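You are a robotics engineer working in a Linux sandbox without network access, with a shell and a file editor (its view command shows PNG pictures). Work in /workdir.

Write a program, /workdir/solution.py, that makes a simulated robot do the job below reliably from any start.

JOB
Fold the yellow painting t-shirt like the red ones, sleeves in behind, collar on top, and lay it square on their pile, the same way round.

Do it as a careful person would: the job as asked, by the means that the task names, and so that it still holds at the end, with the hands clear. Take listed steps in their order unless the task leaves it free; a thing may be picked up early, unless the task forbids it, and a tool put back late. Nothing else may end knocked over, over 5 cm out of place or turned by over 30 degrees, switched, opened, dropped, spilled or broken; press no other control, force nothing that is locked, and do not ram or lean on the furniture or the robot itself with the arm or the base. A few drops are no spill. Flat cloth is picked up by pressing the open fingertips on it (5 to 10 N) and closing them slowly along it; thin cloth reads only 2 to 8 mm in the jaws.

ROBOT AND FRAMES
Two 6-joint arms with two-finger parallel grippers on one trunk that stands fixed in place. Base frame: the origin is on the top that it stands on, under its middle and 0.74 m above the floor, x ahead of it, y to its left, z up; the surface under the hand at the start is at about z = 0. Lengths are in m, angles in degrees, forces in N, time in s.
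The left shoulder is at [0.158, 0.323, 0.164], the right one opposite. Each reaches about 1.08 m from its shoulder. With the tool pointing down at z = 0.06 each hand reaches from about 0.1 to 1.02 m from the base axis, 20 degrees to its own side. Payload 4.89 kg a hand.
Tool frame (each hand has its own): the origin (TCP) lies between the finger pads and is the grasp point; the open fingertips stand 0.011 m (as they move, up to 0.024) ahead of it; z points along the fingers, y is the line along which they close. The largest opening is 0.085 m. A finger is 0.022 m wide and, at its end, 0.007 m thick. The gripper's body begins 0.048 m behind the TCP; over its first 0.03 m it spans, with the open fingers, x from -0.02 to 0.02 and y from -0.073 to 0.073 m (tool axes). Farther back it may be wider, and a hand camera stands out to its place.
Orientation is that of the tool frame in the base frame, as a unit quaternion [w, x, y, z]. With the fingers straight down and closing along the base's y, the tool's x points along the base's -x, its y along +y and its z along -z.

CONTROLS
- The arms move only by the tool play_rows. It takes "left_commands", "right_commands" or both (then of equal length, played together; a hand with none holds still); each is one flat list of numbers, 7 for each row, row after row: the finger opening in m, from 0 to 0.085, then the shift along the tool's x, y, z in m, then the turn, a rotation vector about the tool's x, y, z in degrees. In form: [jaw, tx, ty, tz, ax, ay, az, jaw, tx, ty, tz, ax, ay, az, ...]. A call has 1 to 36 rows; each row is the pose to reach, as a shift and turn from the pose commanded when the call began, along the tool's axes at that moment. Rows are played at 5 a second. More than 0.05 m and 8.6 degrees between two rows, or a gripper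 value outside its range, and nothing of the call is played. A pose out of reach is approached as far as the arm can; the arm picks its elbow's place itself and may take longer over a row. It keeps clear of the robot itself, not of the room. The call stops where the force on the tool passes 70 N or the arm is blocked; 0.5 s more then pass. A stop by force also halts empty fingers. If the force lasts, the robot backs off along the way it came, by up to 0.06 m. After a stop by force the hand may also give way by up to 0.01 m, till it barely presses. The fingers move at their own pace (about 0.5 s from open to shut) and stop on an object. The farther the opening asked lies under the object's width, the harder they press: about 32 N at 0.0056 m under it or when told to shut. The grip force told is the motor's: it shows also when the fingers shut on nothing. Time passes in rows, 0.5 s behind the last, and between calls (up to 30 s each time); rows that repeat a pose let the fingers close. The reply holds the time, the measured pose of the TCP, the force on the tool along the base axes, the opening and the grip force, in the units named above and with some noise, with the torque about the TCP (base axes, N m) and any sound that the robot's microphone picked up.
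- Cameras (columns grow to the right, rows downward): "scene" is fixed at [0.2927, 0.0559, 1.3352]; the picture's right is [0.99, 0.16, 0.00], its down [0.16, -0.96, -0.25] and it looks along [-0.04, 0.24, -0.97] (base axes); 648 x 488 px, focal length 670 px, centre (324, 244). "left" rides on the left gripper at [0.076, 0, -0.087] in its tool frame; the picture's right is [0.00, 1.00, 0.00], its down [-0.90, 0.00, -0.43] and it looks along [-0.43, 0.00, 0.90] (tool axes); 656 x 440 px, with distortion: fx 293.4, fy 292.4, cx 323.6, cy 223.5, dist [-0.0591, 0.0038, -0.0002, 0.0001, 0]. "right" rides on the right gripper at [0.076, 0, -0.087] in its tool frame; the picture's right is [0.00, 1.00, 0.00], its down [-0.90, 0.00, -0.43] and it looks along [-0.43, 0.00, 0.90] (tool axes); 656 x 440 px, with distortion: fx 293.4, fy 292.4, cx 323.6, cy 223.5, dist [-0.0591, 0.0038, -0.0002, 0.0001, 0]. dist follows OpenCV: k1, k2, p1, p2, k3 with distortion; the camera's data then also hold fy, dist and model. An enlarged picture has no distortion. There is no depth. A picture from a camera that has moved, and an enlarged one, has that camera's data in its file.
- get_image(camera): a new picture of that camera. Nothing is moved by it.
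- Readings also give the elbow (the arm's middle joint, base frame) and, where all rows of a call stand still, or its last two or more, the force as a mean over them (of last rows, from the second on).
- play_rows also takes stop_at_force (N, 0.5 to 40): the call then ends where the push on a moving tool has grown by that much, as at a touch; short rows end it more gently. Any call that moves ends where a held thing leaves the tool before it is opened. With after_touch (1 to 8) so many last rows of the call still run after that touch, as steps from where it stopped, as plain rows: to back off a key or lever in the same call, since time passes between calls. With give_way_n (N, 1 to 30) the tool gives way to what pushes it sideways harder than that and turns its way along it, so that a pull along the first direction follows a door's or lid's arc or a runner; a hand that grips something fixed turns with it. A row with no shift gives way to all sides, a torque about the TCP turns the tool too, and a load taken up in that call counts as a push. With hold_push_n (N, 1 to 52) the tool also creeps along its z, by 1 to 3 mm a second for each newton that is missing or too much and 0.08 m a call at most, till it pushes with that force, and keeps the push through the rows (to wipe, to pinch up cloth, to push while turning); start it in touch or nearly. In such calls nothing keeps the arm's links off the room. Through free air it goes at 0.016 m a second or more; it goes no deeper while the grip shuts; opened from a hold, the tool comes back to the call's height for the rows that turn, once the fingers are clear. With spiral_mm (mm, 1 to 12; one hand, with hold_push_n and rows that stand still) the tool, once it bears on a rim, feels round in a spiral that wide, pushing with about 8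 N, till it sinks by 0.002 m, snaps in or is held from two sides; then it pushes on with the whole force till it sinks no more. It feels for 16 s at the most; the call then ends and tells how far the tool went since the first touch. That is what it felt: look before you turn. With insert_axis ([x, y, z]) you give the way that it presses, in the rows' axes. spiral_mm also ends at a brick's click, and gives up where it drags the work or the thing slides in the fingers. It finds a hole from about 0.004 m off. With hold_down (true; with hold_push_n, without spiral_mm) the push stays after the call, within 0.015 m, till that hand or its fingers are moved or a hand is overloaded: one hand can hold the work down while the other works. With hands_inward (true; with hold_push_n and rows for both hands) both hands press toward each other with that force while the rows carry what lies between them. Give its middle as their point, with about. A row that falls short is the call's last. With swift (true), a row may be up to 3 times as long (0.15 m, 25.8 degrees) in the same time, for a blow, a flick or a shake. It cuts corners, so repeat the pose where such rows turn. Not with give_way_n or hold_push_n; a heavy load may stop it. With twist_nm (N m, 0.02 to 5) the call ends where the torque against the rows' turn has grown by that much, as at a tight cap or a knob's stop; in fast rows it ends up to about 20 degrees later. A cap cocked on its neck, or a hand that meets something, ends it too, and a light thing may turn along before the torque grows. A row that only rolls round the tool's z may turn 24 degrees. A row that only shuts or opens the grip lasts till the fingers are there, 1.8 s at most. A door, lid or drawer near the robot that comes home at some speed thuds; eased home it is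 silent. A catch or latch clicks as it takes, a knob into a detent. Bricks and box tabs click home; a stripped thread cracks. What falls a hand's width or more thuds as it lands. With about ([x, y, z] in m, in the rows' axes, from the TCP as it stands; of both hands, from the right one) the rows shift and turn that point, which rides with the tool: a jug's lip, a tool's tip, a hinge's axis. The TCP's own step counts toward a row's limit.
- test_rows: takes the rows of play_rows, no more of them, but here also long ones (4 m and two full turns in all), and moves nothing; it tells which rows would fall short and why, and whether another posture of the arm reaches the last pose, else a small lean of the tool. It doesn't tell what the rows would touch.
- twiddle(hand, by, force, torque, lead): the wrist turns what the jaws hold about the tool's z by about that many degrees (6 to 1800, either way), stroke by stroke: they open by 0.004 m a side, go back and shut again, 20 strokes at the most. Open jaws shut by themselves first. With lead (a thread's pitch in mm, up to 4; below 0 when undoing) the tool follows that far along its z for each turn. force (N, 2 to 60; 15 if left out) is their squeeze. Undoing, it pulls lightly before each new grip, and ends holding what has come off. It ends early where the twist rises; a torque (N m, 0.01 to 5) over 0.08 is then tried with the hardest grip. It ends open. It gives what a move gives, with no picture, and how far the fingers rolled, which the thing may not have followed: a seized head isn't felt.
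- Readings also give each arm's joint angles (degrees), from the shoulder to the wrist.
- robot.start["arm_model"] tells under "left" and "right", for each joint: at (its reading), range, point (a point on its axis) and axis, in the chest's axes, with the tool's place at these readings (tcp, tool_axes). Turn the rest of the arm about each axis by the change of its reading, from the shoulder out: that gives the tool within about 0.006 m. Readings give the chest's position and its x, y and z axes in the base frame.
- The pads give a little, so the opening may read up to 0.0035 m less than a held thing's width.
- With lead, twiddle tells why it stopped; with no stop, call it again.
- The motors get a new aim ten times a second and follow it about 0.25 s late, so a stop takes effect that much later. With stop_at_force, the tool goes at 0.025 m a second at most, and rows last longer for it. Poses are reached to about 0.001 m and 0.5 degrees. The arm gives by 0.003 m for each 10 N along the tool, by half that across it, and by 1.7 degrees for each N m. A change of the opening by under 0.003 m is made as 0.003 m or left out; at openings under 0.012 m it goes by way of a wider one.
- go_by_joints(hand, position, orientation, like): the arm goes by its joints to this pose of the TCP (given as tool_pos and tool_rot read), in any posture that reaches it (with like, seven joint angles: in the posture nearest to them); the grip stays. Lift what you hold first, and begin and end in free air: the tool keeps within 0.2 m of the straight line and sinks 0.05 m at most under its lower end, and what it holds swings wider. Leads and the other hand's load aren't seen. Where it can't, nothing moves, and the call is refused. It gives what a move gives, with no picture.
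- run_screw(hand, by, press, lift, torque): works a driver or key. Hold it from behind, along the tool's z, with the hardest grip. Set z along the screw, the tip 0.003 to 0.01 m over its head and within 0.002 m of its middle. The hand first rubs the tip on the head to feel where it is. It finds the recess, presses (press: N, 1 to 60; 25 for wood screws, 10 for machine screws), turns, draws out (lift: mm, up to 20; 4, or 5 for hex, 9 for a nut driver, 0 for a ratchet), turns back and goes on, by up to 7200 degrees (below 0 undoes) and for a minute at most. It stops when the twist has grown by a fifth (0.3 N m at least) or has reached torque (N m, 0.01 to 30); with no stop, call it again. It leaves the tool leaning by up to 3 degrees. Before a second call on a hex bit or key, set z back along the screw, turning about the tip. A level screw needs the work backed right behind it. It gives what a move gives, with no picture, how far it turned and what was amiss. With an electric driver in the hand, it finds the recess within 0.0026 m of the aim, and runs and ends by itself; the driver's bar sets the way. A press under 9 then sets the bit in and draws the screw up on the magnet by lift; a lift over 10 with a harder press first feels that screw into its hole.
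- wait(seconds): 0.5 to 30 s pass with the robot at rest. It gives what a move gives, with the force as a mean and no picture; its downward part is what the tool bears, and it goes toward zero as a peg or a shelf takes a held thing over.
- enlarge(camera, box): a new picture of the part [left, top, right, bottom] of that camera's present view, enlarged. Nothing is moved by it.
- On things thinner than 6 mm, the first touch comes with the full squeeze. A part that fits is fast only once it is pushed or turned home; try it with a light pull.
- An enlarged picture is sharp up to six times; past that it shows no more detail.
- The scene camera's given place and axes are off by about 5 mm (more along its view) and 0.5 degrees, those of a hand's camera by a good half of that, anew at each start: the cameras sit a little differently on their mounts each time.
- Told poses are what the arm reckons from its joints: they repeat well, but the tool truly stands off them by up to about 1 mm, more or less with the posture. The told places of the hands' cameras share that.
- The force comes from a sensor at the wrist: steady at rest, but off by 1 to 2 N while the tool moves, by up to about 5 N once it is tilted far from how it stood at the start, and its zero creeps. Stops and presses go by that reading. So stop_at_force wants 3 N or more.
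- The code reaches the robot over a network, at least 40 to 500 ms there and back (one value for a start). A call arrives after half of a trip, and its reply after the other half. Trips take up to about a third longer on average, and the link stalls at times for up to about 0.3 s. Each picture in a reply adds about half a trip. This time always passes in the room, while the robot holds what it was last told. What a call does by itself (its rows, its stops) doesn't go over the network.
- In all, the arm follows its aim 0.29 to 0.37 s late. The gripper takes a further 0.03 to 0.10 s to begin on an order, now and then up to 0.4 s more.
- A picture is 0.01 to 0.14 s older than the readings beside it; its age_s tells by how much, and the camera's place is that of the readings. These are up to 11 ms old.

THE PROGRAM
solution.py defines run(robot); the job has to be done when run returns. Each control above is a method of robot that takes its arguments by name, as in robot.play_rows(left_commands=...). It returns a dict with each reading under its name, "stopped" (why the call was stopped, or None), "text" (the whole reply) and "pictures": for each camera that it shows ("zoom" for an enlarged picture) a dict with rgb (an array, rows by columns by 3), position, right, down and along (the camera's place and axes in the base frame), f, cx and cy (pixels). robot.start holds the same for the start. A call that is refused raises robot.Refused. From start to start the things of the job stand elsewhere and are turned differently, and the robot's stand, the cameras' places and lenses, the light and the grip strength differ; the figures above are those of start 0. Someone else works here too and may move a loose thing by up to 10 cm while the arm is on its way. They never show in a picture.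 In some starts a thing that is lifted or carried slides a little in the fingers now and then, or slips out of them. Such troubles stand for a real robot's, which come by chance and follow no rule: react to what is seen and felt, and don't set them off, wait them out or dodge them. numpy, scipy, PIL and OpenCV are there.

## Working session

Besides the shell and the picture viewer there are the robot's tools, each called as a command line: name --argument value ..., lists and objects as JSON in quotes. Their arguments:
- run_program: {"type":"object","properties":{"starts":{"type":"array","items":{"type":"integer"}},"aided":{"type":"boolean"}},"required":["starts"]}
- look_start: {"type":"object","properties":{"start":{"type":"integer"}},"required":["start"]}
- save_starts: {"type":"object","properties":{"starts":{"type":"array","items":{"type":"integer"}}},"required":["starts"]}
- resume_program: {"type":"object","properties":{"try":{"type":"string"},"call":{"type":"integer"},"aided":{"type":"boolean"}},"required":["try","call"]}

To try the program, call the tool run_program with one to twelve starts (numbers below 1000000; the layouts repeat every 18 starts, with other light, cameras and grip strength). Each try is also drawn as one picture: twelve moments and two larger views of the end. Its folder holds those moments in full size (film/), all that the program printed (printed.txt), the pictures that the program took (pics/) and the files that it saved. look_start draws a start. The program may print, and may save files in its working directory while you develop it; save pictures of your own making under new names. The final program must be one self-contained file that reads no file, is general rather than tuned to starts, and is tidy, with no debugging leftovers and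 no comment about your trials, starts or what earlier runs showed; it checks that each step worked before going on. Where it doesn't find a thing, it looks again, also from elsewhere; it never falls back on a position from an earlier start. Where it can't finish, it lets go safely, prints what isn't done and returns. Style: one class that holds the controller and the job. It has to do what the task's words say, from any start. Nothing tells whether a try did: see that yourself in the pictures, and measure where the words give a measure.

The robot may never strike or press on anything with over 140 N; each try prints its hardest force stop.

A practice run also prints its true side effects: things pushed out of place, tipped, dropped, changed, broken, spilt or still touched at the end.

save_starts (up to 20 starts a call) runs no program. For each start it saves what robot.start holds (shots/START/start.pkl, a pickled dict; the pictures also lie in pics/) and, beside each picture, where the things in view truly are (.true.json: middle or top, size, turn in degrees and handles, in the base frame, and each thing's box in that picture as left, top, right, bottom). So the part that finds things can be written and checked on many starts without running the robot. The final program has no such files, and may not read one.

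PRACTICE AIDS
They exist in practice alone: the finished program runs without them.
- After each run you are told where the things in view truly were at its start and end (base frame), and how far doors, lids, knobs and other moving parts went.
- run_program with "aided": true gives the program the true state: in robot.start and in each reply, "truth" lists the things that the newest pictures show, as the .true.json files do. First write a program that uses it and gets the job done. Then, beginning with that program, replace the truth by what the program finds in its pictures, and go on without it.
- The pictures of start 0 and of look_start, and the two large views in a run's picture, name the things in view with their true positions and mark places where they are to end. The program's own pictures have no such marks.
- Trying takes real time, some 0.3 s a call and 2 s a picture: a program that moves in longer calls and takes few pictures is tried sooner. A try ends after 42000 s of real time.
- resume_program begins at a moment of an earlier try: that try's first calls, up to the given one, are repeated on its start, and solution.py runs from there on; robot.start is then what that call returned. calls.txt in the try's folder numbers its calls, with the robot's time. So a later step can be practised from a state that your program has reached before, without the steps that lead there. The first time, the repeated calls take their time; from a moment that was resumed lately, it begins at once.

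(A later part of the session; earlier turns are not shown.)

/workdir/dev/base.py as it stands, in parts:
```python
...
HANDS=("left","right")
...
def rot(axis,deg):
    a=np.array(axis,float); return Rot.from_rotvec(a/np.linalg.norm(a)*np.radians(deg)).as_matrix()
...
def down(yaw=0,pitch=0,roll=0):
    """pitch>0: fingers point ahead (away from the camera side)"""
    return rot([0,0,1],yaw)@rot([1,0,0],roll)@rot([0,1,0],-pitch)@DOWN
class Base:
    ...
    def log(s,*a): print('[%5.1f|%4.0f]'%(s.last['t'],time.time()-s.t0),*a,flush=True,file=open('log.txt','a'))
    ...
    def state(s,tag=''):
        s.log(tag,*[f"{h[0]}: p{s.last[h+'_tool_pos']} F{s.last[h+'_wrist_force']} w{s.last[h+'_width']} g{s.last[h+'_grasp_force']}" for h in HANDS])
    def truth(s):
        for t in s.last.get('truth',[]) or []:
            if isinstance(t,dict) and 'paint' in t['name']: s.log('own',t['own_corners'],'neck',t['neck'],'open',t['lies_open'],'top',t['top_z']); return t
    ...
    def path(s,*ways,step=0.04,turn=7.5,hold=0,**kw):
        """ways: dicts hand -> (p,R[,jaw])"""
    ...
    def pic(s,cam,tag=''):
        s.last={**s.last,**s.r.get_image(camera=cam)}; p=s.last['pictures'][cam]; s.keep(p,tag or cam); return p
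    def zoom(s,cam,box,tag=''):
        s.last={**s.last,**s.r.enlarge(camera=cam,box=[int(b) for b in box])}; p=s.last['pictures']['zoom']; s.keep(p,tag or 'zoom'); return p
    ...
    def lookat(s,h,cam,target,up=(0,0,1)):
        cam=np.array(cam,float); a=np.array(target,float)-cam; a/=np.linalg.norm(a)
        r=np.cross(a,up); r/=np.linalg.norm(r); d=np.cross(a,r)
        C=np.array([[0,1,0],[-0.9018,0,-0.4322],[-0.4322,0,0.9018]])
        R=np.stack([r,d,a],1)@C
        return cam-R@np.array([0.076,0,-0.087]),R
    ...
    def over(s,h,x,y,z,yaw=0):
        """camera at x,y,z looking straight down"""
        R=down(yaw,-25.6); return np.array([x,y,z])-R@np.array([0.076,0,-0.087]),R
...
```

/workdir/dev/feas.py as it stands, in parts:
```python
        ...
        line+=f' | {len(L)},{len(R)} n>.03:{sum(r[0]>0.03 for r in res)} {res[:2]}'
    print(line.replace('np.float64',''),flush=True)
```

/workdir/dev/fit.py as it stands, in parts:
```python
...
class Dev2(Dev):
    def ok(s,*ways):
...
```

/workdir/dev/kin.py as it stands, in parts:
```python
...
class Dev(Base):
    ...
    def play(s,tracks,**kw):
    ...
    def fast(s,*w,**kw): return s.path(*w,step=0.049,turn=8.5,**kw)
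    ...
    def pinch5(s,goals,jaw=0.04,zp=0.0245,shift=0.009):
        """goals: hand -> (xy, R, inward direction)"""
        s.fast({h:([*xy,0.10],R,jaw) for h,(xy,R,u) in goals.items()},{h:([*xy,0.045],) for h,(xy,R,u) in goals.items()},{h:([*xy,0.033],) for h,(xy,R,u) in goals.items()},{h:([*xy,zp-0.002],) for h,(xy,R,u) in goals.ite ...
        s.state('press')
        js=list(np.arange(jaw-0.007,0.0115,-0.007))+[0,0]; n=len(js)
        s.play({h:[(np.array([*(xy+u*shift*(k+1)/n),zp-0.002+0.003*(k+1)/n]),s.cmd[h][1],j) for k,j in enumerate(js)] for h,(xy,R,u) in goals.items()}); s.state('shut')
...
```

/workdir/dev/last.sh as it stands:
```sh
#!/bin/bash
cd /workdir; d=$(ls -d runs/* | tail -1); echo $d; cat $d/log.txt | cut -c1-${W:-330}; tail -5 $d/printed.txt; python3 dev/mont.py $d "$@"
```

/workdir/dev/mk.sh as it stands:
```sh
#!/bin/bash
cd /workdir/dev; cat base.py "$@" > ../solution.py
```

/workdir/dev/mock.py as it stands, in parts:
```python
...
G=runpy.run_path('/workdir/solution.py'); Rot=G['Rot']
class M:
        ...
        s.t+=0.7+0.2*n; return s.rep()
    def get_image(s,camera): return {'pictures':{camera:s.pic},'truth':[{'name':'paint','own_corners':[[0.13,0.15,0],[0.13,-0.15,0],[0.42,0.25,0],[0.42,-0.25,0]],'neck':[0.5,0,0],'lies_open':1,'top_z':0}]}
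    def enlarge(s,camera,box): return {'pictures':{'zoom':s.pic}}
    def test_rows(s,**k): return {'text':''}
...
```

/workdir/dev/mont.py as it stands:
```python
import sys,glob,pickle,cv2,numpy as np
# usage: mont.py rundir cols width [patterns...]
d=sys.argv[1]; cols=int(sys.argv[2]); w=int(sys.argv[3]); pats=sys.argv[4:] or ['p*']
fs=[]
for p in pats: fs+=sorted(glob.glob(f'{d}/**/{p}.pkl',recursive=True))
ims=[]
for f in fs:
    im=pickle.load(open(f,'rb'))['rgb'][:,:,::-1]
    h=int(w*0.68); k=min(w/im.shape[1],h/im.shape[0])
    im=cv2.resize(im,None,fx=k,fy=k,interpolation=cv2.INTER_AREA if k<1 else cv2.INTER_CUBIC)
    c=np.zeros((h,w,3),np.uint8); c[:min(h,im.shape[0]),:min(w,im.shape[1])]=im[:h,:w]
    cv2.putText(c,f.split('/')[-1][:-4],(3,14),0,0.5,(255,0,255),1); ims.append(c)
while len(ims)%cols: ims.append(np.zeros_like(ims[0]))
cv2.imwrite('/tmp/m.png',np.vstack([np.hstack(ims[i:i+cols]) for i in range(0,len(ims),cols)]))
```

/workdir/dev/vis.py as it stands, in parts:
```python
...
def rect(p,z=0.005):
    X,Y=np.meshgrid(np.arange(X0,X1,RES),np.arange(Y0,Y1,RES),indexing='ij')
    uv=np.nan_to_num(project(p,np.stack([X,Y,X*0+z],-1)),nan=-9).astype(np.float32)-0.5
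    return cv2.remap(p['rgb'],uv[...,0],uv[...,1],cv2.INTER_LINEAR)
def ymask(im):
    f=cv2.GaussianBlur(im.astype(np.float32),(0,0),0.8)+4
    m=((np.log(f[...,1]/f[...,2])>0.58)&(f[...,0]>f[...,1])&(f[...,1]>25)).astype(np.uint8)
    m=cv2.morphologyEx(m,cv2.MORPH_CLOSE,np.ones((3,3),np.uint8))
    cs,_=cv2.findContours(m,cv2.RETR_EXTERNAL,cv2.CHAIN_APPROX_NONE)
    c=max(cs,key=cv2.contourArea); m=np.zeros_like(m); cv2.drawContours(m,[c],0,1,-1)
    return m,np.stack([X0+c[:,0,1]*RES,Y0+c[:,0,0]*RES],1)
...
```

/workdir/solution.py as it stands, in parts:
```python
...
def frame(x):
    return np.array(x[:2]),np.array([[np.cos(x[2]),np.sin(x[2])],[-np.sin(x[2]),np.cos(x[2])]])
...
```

resume_program --try "015_start0" --call 79 --aided true

```text
start 0: the program ran to its end; ended at 196 s after 22 calls; force stops 0; side effects: none; picture: runs/016_start0/film.png
truly, at the start (base frame, m): painting t-shirt middle [0.231, 0.147, 0.026], its own corners (two of the hem, then the upper outer ends) [[0.212, 0.146, 0.001], [0.266, 0.107, 0.001], [0.301, 0.082, 0.005], [0.141, 0.188, 0.001]], the middle of its top edge [0.277, 0.042, 0.001], 24% lying open; teal box left front ear middle [0.47, 0.622, 0.002], turned to -0.0 degrees (shut 90.0, open 0.0); teal box left side middle [0.382, 0.622, 0.002], turned to 0.0 degrees (shut 90.0, open 0.0); teal box front wall middle [0.468, 0.745, 0.002], turned to -0.0 degrees (shut 90.0, open 0.0); teal box wall top middle [0.493, 0.745, 0.002], turned to -0.0 degrees (shut 90.0, open 0.0); teal box inner wall middle [0.517, 0.745, 0.002], turned to 0.0 degrees (shut 90.0, open 0.0); teal box middle [0.382, 0.745, 0.002], turned 90.0 degrees; teal box left back ear middle [0.297, 0.622, 0.002], turned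 to 0.0 degrees (shut 90.0, open 0.0); teal box back wall middle [0.296, 0.745, 0.002], turned to -0.0 degrees (shut 90.0, open 0.0); folded red t-shirt middle [0.31, 0.433, 0.031], turned 85.0 degrees; teal box right front ear middle [0.47, 0.868, 0.002], turned to -0.0 degrees (shut 90.0, open 0.0); folded red t-shirt middle [0.3, 0.435, 0.01], turned 83.0 degrees; teal box left lid wing middle [0.213, 0.632, 0.002], turned to 0.0 degrees (shut 90.0, open 0.0); teal box right side middle [0.382, 0.868, 0.002], turned to 0.0 degrees (shut 90.0, open 0.0); teal box lid middle [0.216, 0.745, 0.002], turned to -0.0 degrees (shut 90.0, open 0.0); teal box right back ear middle [0.297, 0.868, 0.002], turned to 0.0 degrees (shut 90.0, open 0.0)
truly, at the end (base frame, m): painting t-shirt middle [0.308, 0.431, 0.064], its own corners (two of the hem, then the upper outer ends) [[0.277, 0.418, 0.043], [0.268, 0.458, 0.043], [0.207, 0.467, 0.051], [0.275, 0.441, 0.071]], the middle of its top edge [0.225, 0.465, 0.049], 24% lying open; folded red t-shirt middle [0.325, 0.432, 0.031], turned 86.0 degrees; folded red t-shirt middle [0.314, 0.434, 0.01], turned 83.0 degrees; teal box left side middle [0.382, 0.622, 0.002], turned to 0.0 degrees (shut 90.0, open 0.0); teal box left front ear middle [0.47, 0.622, 0.002], turned to -0.0 degrees (shut 90.0, open 0.0); teal box left back ear middle [0.297, 0.622, 0.002], turned to 0.0 degrees (shut 90.0, open 0.0); teal box left lid wing middle [0.213, 0.632, 0.002], turned to 0.0 degrees (shut 90.0, open 0.0)
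truly, parts that move: teal box left front ear turns from 90 (shut) to 0 (open) degrees: -0 at the start, -0 to -0 on the way, -0 at the end; teal box left side turns from 90 (shut) to 0 (open) degrees: 0 at the start, 0 to 0 on the way, 0 at the end; teal box front wall turns from 90 (shut) to 0 (open) degrees: -0 at the start, -0 to -0 on the way, -0 at the end; teal box wall top turns from 90 (shut) to 0 (open) degrees: -0 at the start, -0 to -0 on the way, -0 at the end; teal box inner wall turns from 90 (shut) to 0 (open) degrees: 0 at the start, 0 to 0 on the way, 0 at the end; teal box left back ear turns from 90 (shut) to 0 (open) degrees: 0 at the start, 0 to 0 on the way, 0 at the end; teal box back wall turns from 90 (shut) to 0 (open) degrees: -0 at the start, -0 to -0 on the way, -0 at the end; teal box right front ear turns from 90 (shut) to 0 (open) degrees: -0 at the start, -0 to -0 on the way, -0 at the end
```

```bash
cd /workdir; W=200 dev/last.sh 4 400 'p*z' 'p*hang'| tail -12
```

```text
runs/016_start0
[166.9|   0]  l: p[0.4702, -0.0005, 0.409] F[-0.8, -0.2, -0.4] w0.0853 g0.2 r: p[0.42, -0.4196, 0.1997] F[-0.1, 0.2, -0.4] w0.0304 g0.2
[166.9|   1] [0.288 0.008]
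[172.3|  12] press l: p[0.2968, 0.0065, 0.0254] F[-0.4, 1.9, 5.5] w0.0473 g1.1 r: p[0.5138, -0.253, 0.2224] F[-1.6, 2.5, 1.0] w0.0853 g0.1
[174.5|  45] shut l: p[0.3055, 0.0062, 0.0283] F[-2.0, 1.8, 5.7] w0.0044 g31.7 r: p[0.5138, -0.2529, 0.2224] F[-1.5, 2.7, 0.8] w0.0853 g0.1
[178.5| 103] hang l: p[0.4486, 0.0296, 0.2924] F[-1.1, -0.5, -1.0] w0.0044 g31.9 r: p[0.5139, -0.253, 0.2223] F[-1.7, 2.5, 1.1] w0.0853 g0.0
[185.5| 181] over l: p[0.2029, 0.4424, 0.2889] F[-1.3, -2.0, -2.0] w0.0044 g32.1 r: p[0.4083, 0.088, 0.2149] F[-1.7, 2.1, 0.7] w0.0853 g0.0
[190.2| 242] laid l: p[0.4203, 0.4219, 0.0611] F[-3.1, -2.1, -0.8] w0.0044 g32.3 r: p[0.4084, 0.088, 0.215] F[-1.6, 2.3, 0.6] w0.0853 g0.1
[195.7| 269] own [[0.277, 0.418, 0.043], [0.268, 0.458, 0.043], [0.207, 0.467, 0.051], [0.275, 0.441, 0.071]] neck [0.225, 0.465, 0.049] open 0.24 top 0.105
```

View /tmp/m.png

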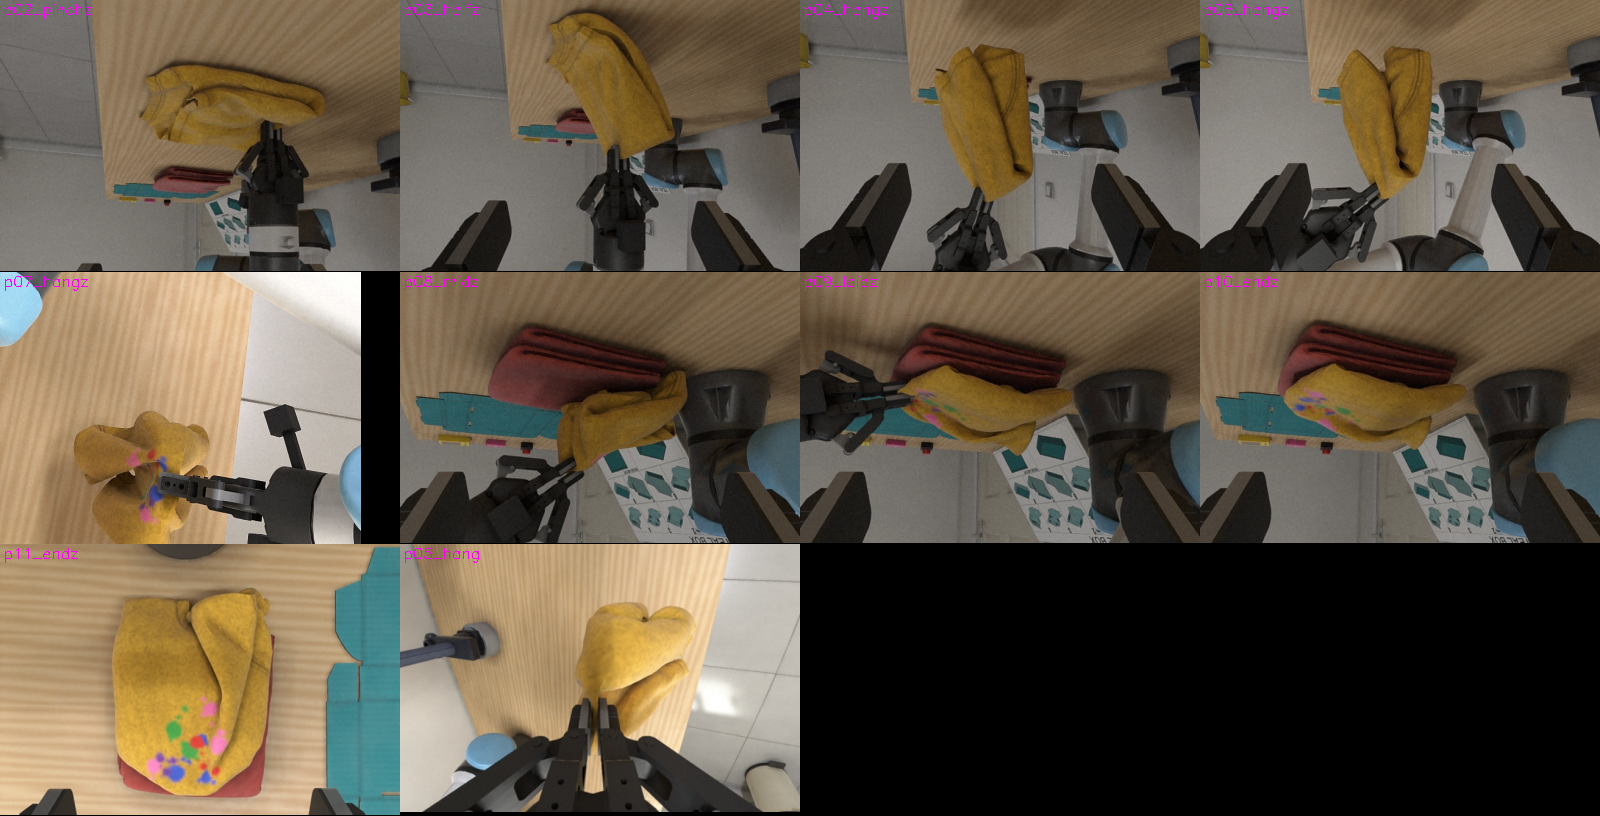

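```bash
cd /workdir/dev; cat > e13.py <<'EOF'
def run(robot):
    s=Dev2(robot); s.state(); s.jaw={'left':0.085,'right':0.04}; S={'left':1,'right':-1}
    p=s.pic('left'); m,c=ymask(rect(p,0.012))
    k=c[(c[:,0]>0.31)&(c[:,0]<0.36)]; G={}
    for h in S:
        y=S[h]*((k[:,1]*S[h]).max()-0.024); e=c[np.abs(c[:,1]-y)<0.003]; G[h]=e[np.argmin(e[:,0])]
    w=np.linalg.norm(G['left']-G['right'])/2; s.log(G,w)
    def pile():
        for t in s.last['truth']:
            if 'red t' in t['name']:
                s.log(t['centre'],t['yaw'])
                if t['centre'][2]>0.02: out=np.array(t['centre'][:2]),t['yaw']-90
        return out
    def push(C,yaw,side,D):
        Z=rot([0,0,1],yaw); n=Z@[0,side,0]; R=Z@rot([1,0,0],-side*45)@down(90*side)
        P=lambda d,z:{'left':(np.array([*C,z])+n*(0.0945+0.008+d)-0.011*R[:,2],R,0.085)}
        s.fast(P(0.04,0.14),P(0.035,0.03),P(0.03,0.016)); s.state('beside'); s.pic('left','beside')
        s.path(P(-D,0.016),step=0.015); s.state('pushed'); s.pic('left','pushed')
        s.fast(P(-D+0.04,0.03),P(-D+0.05,0.16))
    s.fast({'left':([0.42,0.4,0.25],down(45))})
    push(np.array([0.31,0.433]),-5,1,0.16)
    s.fast({'left':s.over('left',0.4,0.15,0.5)}); s.pic('left','moved'); C,yaw=pile()
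    s.fast({'left':([0.4,0.15,0.2],down(-90),0.047),'right':([0.4,-0.15,0.2],down(90),0.047)})
    s.pinch5({h:(G[h]+[0.008,0],down(-90*S[h]),np.array([1.,0])) for h in S},jaw=0.047,zp=0.0255,shift=0.009)
    def tip(x,y,z,pitch,yaw=0,g=25):
        o={}
        for h in HANDS:
            Z=rot([0,0,1],yaw); R=Z@rot([0,0,1],S[h]*g)@rot([0,1,0],pitch)@down(-90*S[h]); o[h]=(np.array([x,y,z])+Z@[0,S[h]*(w+0.002),0]-0.024*R[:,2],R)
        return o
    y0=(G['left'][1]+G['right'][1])/2
    s.fast(tip(0.33,y0,0.07,0,g=0),tip(0.40,y0,0.16,0,g=5),tip(0.44,0.03,0.29,30),hold=1); s.state('hang'); s.pic('left','hang'); s.truth()
    u=np.array([np.cos(np.radians(yaw)),np.sin(np.radians(yaw))])
    def at(a,h,pitch): return tip(*(C+u*(a-0.1145)),0.042+h,pitch,yaw)
    ways=[at(0.06,0.25,50),at(0,0.235,55)]; lay=[at(0.005,0.19,55),at(0.1,0.1,55),at(0.185,0.035,65),at(0.209,0.016,70)]
    s.ok(*ways,*lay)
    s.fast(*ways,hold=3); s.state('over'); s.zoom('scene',[150,100,450,400],'overz'); s.truth()
    s.path(*lay[:2],step=0.025); s.zoom('scene',[150,100,450,400],'midz')
    s.path(*lay[2:],step=0.025); s.state('laid'); s.pic('left','laid')
    s.play({h:[(s.cmd[h][0]+[*(u*a),b],s.cmd[h][1],0.025) for a,b in((0.002,0),(0.004,0),(0.015,0.002),(0.035,0.004),(0.05,0.03),(0.05,0.07))] for h in S})
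    s.fast({'right':s.lookat('right',[0.42,-0.15,0.17],[0.3,0.27,0.03],up=(0,0,-1))+(0.085,)})
    s.fast({'left':s.over('left',0.36,0.27,0.45)+(0.085,)}); s.zoom('right',[200,110,460,330],'endz'); s.zoom('left',[200,70,450,290],'endz'); s.truth(); C,yaw=pile()
    s.fast({'right':([0.42,-0.42,0.2],down(90))}); s.fast({'left':([0.4,0.15,0.25],down(-60))})
    push(C,yaw,-1,0.16)
    s.fast({'left':s.over('left',0.38,0.433,0.45)+(0.085,)}); s.zoom('left',[200,60,450,280],'backz'); s.truth(); pile()
EOF
sed -i "s/'lies_open':1,'top_z':0}\]/'lies_open':1,'top_z':0},{'name':'red t','centre':[0.296,0.274,0.031],'yaw':85}]/" mock.py
./mk.sh vis.py kin.py fit.py e13.py;  python3 mock.py 0.47 -0.0 0.41 0 0.42 -0.42 0.2 90 /workdir/runs/015_start0/p04_packet.pkl
```

```text
[ 23.5|   0] own [[0.13, 0.15, 0], [0.13, -0.15, 0], [0.42, 0.25, 0], [0.42, -0.25, 0]] neck [0.5, 0, 0] open 1 top 0
[ 26.6|   0] over l: p[0.2068, 0.3634, 0.2908] F[0, 0, 0] w0.005 g0 r: p[0.1926, 0.2014, 0.2908] F[0, 0, 0] w0.005 g0
[ 31.0|   0] laid l: p[0.4177, 0.3462, 0.0662] F[0, 0, 0] w0.005 g0 r: p[0.4033, 0.1818, 0.0662] F[0, 0, 0] w0.005 g0
Traceback (most recent call last):
  File "/workdir/dev/mock.py", line 34, in <module>
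    try: G['run'](m)
         ~~~~~~~~^^^
  File "/workdir/solution.py", line 291, in run
    s.fast({'left':s.over('left',0.36,0.27,0.45)+(0.085,)}); s.zoom('right',[200,110,460,330],'endz'); s.zoom('left',[200,70,450,290],'endz'); s.truth(); C,yaw=pile()
                                                                                                                                                                ~~~~^^
  File "/workdir/solution.py", line 259, in pile
    for t in s.last['truth']:
             ~~~~~~^^^^^^^^^
KeyError: 'truth'
```

```bash
cd /workdir/dev; sed -i "s/def enlarge(s,camera,box): return {'pictures':{'zoom':s.pic}}/def enlarge(s,camera,box): return {**s.get_image(camera),'pictures':{'zoom':s.pic}}/" mock.py; python3 mock.py 0.47 -0.0 0.41 0 0.42 -0.42 0.2 90 /workdir/runs/015_start0/p04_packet.pkl
```

```text
[ 49.3|   0] pushed l: p[0.3003, 0.3235, 0.0238] F[0, 0, 0] w0.005 g0 r: p[0.42, -0.42, 0.2] F[0, 0, 0] w0.005 g0
[ 53.9|   0] own [[0.13, 0.15, 0], [0.13, -0.15, 0], [0.42, 0.25, 0], [0.42, -0.25, 0]] neck [0.5, 0, 0] open 1 top 0
[ 53.9|   0] [0.296, 0.274, 0.031] 85
```

resume_program --try "015_start0" --call 79 --aided true

```text
start 0: the program ran to its end; ended at 224 s after 35 calls; force stops 0; side effects: none; picture: runs/017_start0/film.png
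truly, at the start (base frame, m): painting t-shirt middle [0.231, 0.147, 0.026], its own corners (two of the hem, then the upper outer ends) [[0.212, 0.146, 0.001], [0.266, 0.107, 0.001], [0.301, 0.082, 0.005], [0.141, 0.188, 0.001]], the middle of its top edge [0.277, 0.042, 0.001], 24% lying open; teal box left front ear middle [0.47, 0.622, 0.002], turned to -0.0 degrees (shut 90.0, open 0.0); teal box left side middle [0.382, 0.622, 0.002], turned to 0.0 degrees (shut 90.0, open 0.0); teal box front wall middle [0.468, 0.745, 0.002], turned to -0.0 degrees (shut 90.0, open 0.0); teal box wall top middle [0.493, 0.745, 0.002], turned to -0.0 degrees (shut 90.0, open 0.0); teal box inner wall middle [0.517, 0.745, 0.002], turned to 0.0 degrees (shut 90.0, open 0.0); teal box middle [0.382, 0.745, 0.002], turned 90.0 degrees; teal box left back ear middle [0.297, 0.622, 0.002], turned to 0.0 degrees (shut 90.0, open 0.0); teal box back wall middle [0.296, 0.745, 0.002], turned to -0.0 degrees (shut 90.0, open 0.0); folded red t-shirt middle [0.31, 0.433, 0.031], turned 85.0 degrees; teal box right front ear middle [0.47, 0.868, 0.002], turned to -0.0 degrees (shut 90.0, open 0.0); folded red t-shirt middle [0.3, 0.435, 0.01], turned 83.0 degrees; teal box left lid wing middle [0.213, 0.632, 0.002], turned to 0.0 degrees (shut 90.0, open 0.0); teal box right side middle [0.382, 0.868, 0.002], turned to 0.0 degrees (shut 90.0, open 0.0); teal box lid middle [0.216, 0.745, 0.002], turned to -0.0 degrees (shut 90.0, open 0.0); teal box right back ear middle [0.297, 0.868, 0.002], turned to 0.0 degrees (shut 90.0, open 0.0)
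truly, at the end (base frame, m): painting t-shirt middle [0.333, 0.431, 0.054], its own corners (two of the hem, then the upper outer ends) [[0.257, 0.381, 0.049], [0.264, 0.469, 0.053], [0.267, 0.442, 0.057], [0.289, 0.452, 0.047]], the middle of its top edge [0.207, 0.455, 0.043], 32% lying open; folded red t-shirt middle [0.305, 0.423, 0.01], turned 86.0 degrees; teal box left side middle [0.382, 0.622, 0.002], turned to 0.0 degrees (shut 90.0, open 0.0); teal box left front ear middle [0.47, 0.622, 0.002], turned to -0.0 degrees (shut 90.0, open 0.0); teal box left back ear middle [0.297, 0.622, 0.002], turned to 0.0 degrees (shut 90.0, open 0.0); teal box left lid wing middle [0.213, 0.632, 0.002], turned to 0.0 degrees (shut 90.0, open 0.0)
truly, parts that move: teal box left front ear turns from 90 (shut) to 0 (open) degrees: -0 at the start, -0 to -0 on the way, -0 at the end; teal box left side turns from 90 (shut) to 0 (open) degrees: 0 at the start, 0 to 0 on the way, 0 at the end; teal box front wall turns from 90 (shut) to 0 (open) degrees: -0 at the start, -0 to -0 on the way, -0 at the end; teal box wall top turns from 90 (shut) to 0 (open) degrees: -0 at the start, -0 to -0 on the way, -0 at the end; teal box inner wall turns from 90 (shut) to 0 (open) degrees: 0 at the start, 0 to 0 on the way, 0 at the end; teal box left back ear turns from 90 (shut) to 0 (open) degrees: 0 at the start, 0 to 0 on the way, 0 at the end; teal box back wall turns from 90 (shut) to 0 (open) degrees: -0 at the start, -0 to -0 on the way, -0 at the end; teal box right front ear turns from 90 (shut) to 0 (open) degrees: -0 at the start, -0 to -0 on the way, -0 at the end
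```

```bash
cd /workdir; W=200 dev/last.sh 4 400 'p0[2-9]*' 'p1*'
```

```text
runs/017_start0
[166.9|   0]  l: p[0.4702, -0.0005, 0.409] F[-0.8, -0.2, -0.4] w0.0853 g0.2 r: p[0.42, -0.4196, 0.1997] F[-0.1, 0.2, -0.4] w0.0304 g0.2
[166.9|   1] {'left': array([0.294, 0.076]), 'right': array([ 0.294, -0.068])} 0.07200000000000001
[172.9|   4] beside l: p[0.3246, 0.5712, 0.021] F[1.4, 0.6, 0.3] w0.0853 g0.1 r: p[0.4199, -0.4196, 0.1996] F[-0.3, 0.4, -0.4] w0.0304 g0.0
[176.5|   9] pushed l: p[0.3084, 0.3854, 0.0256] F[2.7, 9.1, 14.0] w0.0879 g4.6 r: p[0.4198, -0.4196, 0.1996] F[-0.3, 0.5, -0.1] w0.0304 g0.0
[177.9|  11] OFF left [ 0.002 -0.007 -0.077] stopped in row 3 (left hand): the held thing left the tool; the commanded pose is now the measured one
[177.9|  11] stopped: stopped in row 3 (left hand): the held thing left the tool; the commanded pose is now the 
[180.9|  13] [0.301, 0.279, 0.031] 86.0
[180.9|  13] [0.293, 0.295, 0.01] 86.0
[186.4|  26] press l: p[0.3032, 0.0756, 0.0274] F[1.3, 1.2, 11.3] w0.0489 g2.3 r: p[0.3037, -0.0684, 0.0273] F[2.6, -1.2, 12.6] w0.0491 g4.1
[188.5|  61] shut l: p[0.3112, 0.0748, 0.0309] F[-4.0, -0.5, 12.4] w0.0073 g19.2 r: p[0.3098, -0.0673, 0.0311] F[-4.3, 0.1, 15.3] w0.0083 g23.9
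[191.5| 104] hang l: p[0.4506, 0.1087, 0.3109] F[-0.7, -2.0, -1.3] w0.0068 g17.5 r: p[0.451, -0.0487, 0.3101] F[-1.1, 1.9, 0.0] w0.0068 g19.5
[191.5| 106] own [[0.453, -0.02, 0.126], [0.455, 0.056, 0.132], [0.441, 0.042, 0.152], [0.453, 0.049, 0.169]] neck [0.419, 0.047, 0.077] open 0.09 top 0.314
[195.0| 152] over l: p[0.2097, 0.367, 0.2907] F[-0.5, -3.4, -0.9] w0.0068 g17.7 r: p[0.1985, 0.2041, 0.2893] F[-0.2, 4.0, 0.3] w0.0068 g19.0
[195.0| 154] own [[0.209, 0.238, 0.113], [0.228, 0.317, 0.12], [0.218, 0.3, 0.142], [0.227, 0.304, 0.155]] neck [0.208, 0.303, 0.07] open 0.09 top 0.294
[199.8| 224] laid l: p[0.4214, 0.3541, 0.0658] F[-2.1, -3.8, -1.5] w0.0068 g17.7 r: p[0.4094, 0.1873, 0.0646] F[-1.2, 5.3, 1.1] w0.0068 g19.1
[207.7| 250] own [[0.242, 0.226, 0.049], [0.246, 0.314, 0.053], [0.25, 0.288, 0.057], [0.272, 0.298, 0.047]] neck [0.19, 0.299, 0.043] open 0.32 top 0.078
[207.7| 250] [0.301, 0.279, 0.031] 86.0
[207.7| 250] [0.293, 0.295, 0.01] 86.0
[215.7| 254] beside l: p[0.291, 0.139, 0.0242] F[-2.3, 0.7, -1.6] w0.0853 g0.1 r: p[0.4197, -0.4197, 0.2003] F[0.1, 0.7, -0.1] w0.0853 g0.0
[219.2| 281] pushed l: p[0.3047, 0.3264, 0.0275] F[-3.8, -8.0, 11.9] w0.0863 g1.7 r: p[0.4197, -0.4197, 0.2003] F[0.2, 0.6, 0.0] w0.0853 g0.0
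[224.1| 293] own [[0.257, 0.381, 0.049], [0.264, 0.469, 0.053], [0.267, 0.442, 0.057], [0.289, 0.452, 0.047]] neck [0.207, 0.455, 0.043] open 0.32 top 0.078
[224.1| 293] [0.317, 0.431, 0.031] 84.0
[224.1| 293] [0.305, 0.423, 0.01] 86.0
```

View /tmp/m.png

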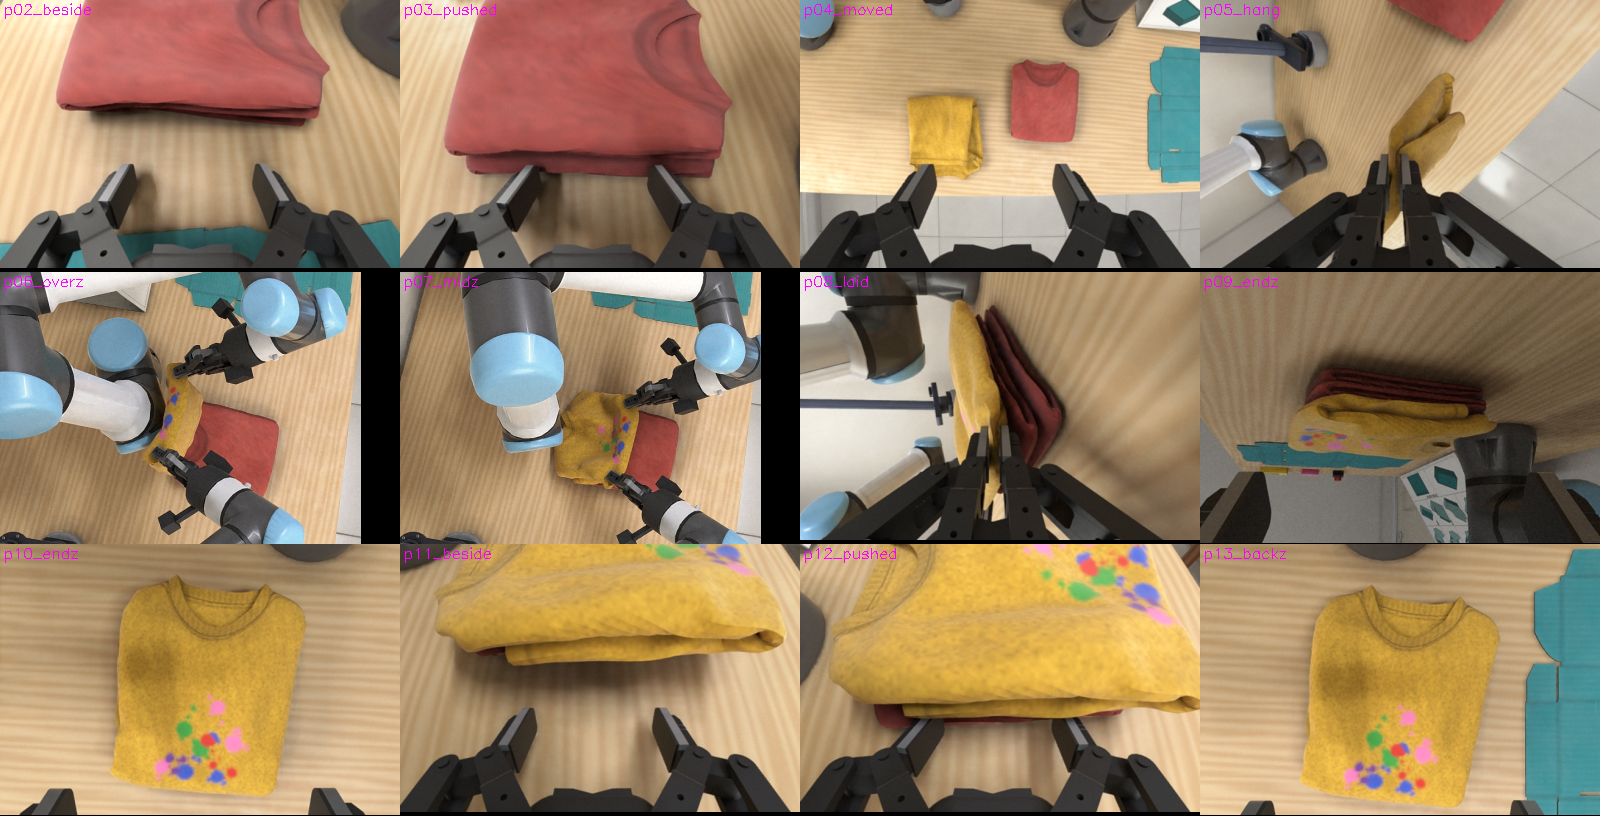

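```bash
cd /workdir/dev; cat > /tmp/t.py <<'EOF'
import runpy,pickle,numpy as np
G=runpy.run_path('/workdir/solution.py'); globals().update(G)
p=pickle.load(open('/workdir/runs/017_start0/p13_backz.pkl','rb'))
for z in (0.055,0.065):
    im=rect(p,z); c=ymask(im)[1]; o,A=frame([0.317,0.431,np.radians(-6)]); L=(c-o)@A.T
    print(L.min(0),L.max(0),[(a,np.round(L[np.abs(L[:,0]-a)<0.004][:,1].min(),3),np.round(L[np.abs(L[:,0]-a)<0.004][:,1].max(),3)) for a in (-0.07,0,0.09)])
EOF
python3 /tmp/t.py | sed 's/np.float64//g'; cd /workdir; python3 - <<'EOF'
import cv2,glob
f=sorted(glob.glob('/workdir/runs/017_start0/film/*')); print(f)
EOF
```

```text
[-0.11353679 -0.09803054] [0.12326695 0.10862095] [(-0.07, (-0.095), (0.109)), (0, (-0.096), (0.099)), (0.09, (-0.094), (0.09))]
[-0.10955871 -0.09541433] [0.12169602 0.10527004] [(-0.07, (-0.091), (0.105)), (0, (-0.094), (0.097)), (0.09, (-0.09), (0.087))]
['/workdir/runs/017_start0/film/00_162s.png', '/workdir/runs/017_start0/film/01_173s.png', '/workdir/runs/017_start0/film/02_173s.png', '/workdir/runs/017_start0/film/03_184s.png', '/workdir/runs/017_start0/film/04_184s.png', '/workdir/runs/017_start0/film/05_195s.png', '/workdir/runs/017_start0/film/06_195s.png', '/workdir/runs/017_start0/film/07_208s.png', '/workdir/runs/017_start0/film/08_208s.png', '/workdir/runs/017_start0/film/09_219s.png', '/workdir/runs/017_start0/film/10_219s.png', '/workdir/runs/017_start0/film/11_224s.png']
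```

```bash
cd /workdir/dev; cat e3.py e4.py e5.py | cut -c1-260; cd ..; python3 - <<'EOF'
import cv2,numpy as np
ims=[cv2.resize(cv2.imread(f'shots/{i}/pics/000_{c}.png'),(480,340)) for i in (3,7,11) for c in ('scene','right','left')]
cv2.imwrite('/tmp/m.png',np.vstack([np.hstack(ims[i:i+3]) for i in (0,3,6)]))
import pickle
for i in range(18):
    s=pickle.load(open(f'shots/{i}/start.pkl','rb')); print(i,s['left_tool_pos'],s['right_tool_pos'],s['left_joint angles'][::6],s['right_joint angles'][::6])
EOF
```

```text
def run(robot):
    s=Base(robot); s.state()
    s.path({'right':([0.32,0.1,0.47],down(0)),'left':([0.45,0.55,0.4],down(0))},{'right':([0.32,0.1,0.42],down(0))},step=0.05)
    s.path({'right':([0.32,-0.3,0.05],down(0))},{'right':([0.32,-0.33,0.035],down(0)),},step=0.04); s.state(); s.truth()
    s.path({'left':s.over('left',0.40,0.05,0.5)},step=0.05); s.state()
    s.pic('left'); s.truth(); s.zoom('left',[100,40,420,280]); s.pic('scene')
def run(robot):
    s=Base(robot); s.state()
    p=s.pic('left'); m,c=ymask(rect(p)); a=s.cmd['right'][0][:2]
    tip=c[np.argmax(np.linalg.norm(c-a,axis=1))]; g,u=inset(m,tip); s.log('tip',tip,g,u,yaw_out(u))
    s.pinch2({'left':(g,near(yaw_out(u),-90))}); s.pic('left','pinch')
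    d=np.linalg.norm(g-a); s.log('d',d)
    def both(x,z,d): return {'left':([x,d/2,z],down(-90)),'right':([x,-d/2,z],down(90))}
    s.path({h:(s.cmd[h][0]+[0,0,0.1],) for h in HANDS},both(0.3,0.3,d-0.02),both(0.25,0.35,d-0.02),step=0.05,turn=8.5); s.state('up'); s.truth()
    for k in (0,0.015,0.03):
        s.path(both(0.25,0.35,d+k),hold=2); s.state('stretch %.3f'%k); s.pic('left','str')
        if s.last['right_wrist_force'][1]-s.last['left_wrist_force'][1]>6: break
    s.pic('scene'); d+=k-0.01
    s.path(both(0.17,0.28,d),both(0.2,0.2,d),both(0.42,0.04,d),both(0.47,0.035,d),step=0.05); s.state('laid'); s.truth()
    s.grip(HANDS,0.04,hold=0)
    s.path({h:(s.cmd[h][0]+[0,0,0.1],) for h in HANDS},{'left':s.over('left',0.40,0.0,0.5),'right':([0.4,-0.45,0.25],down(30))},step=0.05,turn=8.5); s.state()
    s.pic('left'); s.truth(); s.zoom('left',[150,40,500,300])
def run(robot):
    s=Dev(robot); s.state()
    p=s.pic('left'); m,c=ymask(rect(p)); a=s.cmd['right'][0][:2]
    tip=c[np.argmax(np.linalg.norm(c-a,axis=1))]; g,u=inset(m,tip); s.log('tip',tip,g,u,yaw_out(u))
    s.pinch3({'left':(g,near(yaw_out(u),-90))}); s.pic('left','pinch')
    d=np.linalg.norm(g-a); s.log('d',d)
    def spread(d,x1):
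        s.fast({h:s.up(h,0.1) for h in HANDS},s.both(0.42,0.3,d-0.02),s.both(0.5,0.42,d),hold=1); s.state('up'); s.truth()
        f0=s.last['right_wrist_force'][1]-s.last['left_wrist_force'][1]
        for k in range(1,8):
            if d>0.47: break
            d+=0.02
            s.path(s.both(0.5,0.42,d)); s.state('stretch %.3f'%d)
            if s.last['right_wrist_force'][1]-s.last['left_wrist_force'][1]>f0+2.5: break
        s.truth(); s.pic('left','str'); d-=0.015
        s.fast(s.both(0.52,0.3,d),s.both(0.42,0.2,d),s.both(0.3,0.09,d),s.both(x1+0.04,0.04,d),s.both(x1,0.035,d)); s.state('laid'); s.truth()
    spread(d,0.2)
    s.grip('left',0.04,hold=0)
    s.fast({'left':s.lean('left',s.cmd['left'][0]+[0.02,0.02,0.1],-90)},{'left':s.over('left',0.44,0.05,0.5)}); s.state()
    p=s.pic('left'); s.truth(); s.zoom('left',[130,20,480,280])
    m,c=ymask(rect(p)); a=s.cmd['right'][0][:2]
    tip=c[np.argmax(c[:,0])]; g,u=inset(m,tip); s.log('tip',tip,g,u,yaw_out(u))
    s.pinch3({'left':(g,near(yaw_out(u),-90))}); s.pic('left','pinch')
    spread(min(0.34,np.linalg.norm(g-a)),0.17)
    s.grip(HANDS,0.04,hold=0)
    s.fast({h:s.lean(h,s.cmd[h][0]+[0.02,0,0.1],a) for h,a in zip(HANDS,(-90,90))},{'left':s.over('left',0.44,0.0,0.5),'right':([0.42,-0.45,0.25],down(60))}); s.state()
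    s.pic('left'); s.truth(); s.zoom('left',[150,20,500,280])
0 [0.4589, 0.631, 0.2822] [0.3805, 0.0759, 0.3561] [-45.2, -45.2] [44.0, 43.9]
1 [0.4621, 0.4761, 0.3542] [0.3841, 0.0603, 0.2972] [-27.2, -27.2] [42.6, 42.7]
2 [0.4931, 0.5506, 0.3553] [0.5613, 0.0025, 0.3041] [-34.0, -34.0] [28.3, 28.3]
3 [0.5612, -0.0119, 0.311] [0.3703, -0.5287, 0.2632] [29.1, 29.1] [-43.3, -43.4]
4 [0.4267, 0.5433, 0.2831] [0.4737, 0.0377, 0.2669] [-38.8, -38.9] [35.4, 35.4]
5 [0.3921, 0.5489, 0.3414] [0.4742, 0.0152, 0.2685] [-43.3, -43.3] [33.6, 33.5]
6 [0.4444, 0.4862, 0.3151] [0.4709, 0.0555, 0.2572] [-29.9, -29.9] [36.9, 36.8]
7 [0.5596, -0.0447, 0.3078] [0.4015, -0.5156, 0.357] [31.6, 31.6] [-37.8, -37.9]
8 [0.3412, 0.5113, 0.2842] [0.3845, 0.056, 0.3465] [-45.0, -45.0] [42.3, 42.3]
9 [0.3613, 0.5212, 0.3176] [0.4749, 0.0079, 0.2985] [-43.5, -43.5] [32.9, 32.9]
10 [0.457, 0.5923, 0.3296] [0.4675, 0.0806, 0.3544] [-41.5, -41.6] [38.9, 38.9]
11 [0.3843, -0.0573, 0.3021] [0.4948, -0.5968, 0.2562] [42.4, 42.4] [-38.8, -38.7]
12 [0.4942, 0.5626, 0.3205] [0.3851, 0.0527, 0.2941] [-35.3, -35.2] [42.0, 42.0]
13 [0.3521, 0.5388, 0.2665] [0.3886, 0.0119, 0.3525] [-47.3, -47.3] [38.5, 38.4]
14 [0.4245, 0.5293, 0.3372] [0.3843, 0.056, 0.3064] [-37.3, -37.2] [42.3, 42.2]
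15 [0.4786, 0.6115, 0.301] [0.474, 0.0216, 0.3137] [-41.5, -41.5] [34.1, 34.1]
16 [0.5093, 0.5313, 0.3649] [0.4744, 0.0219, 0.2645] [-30.8, -30.8] [34.1, 34.1]
17 [0.3746, 0.4999, 0.3114] [0.4671, 0.0845, 0.3311] [-38.7, -38.5] [39.2, 39.3]
```

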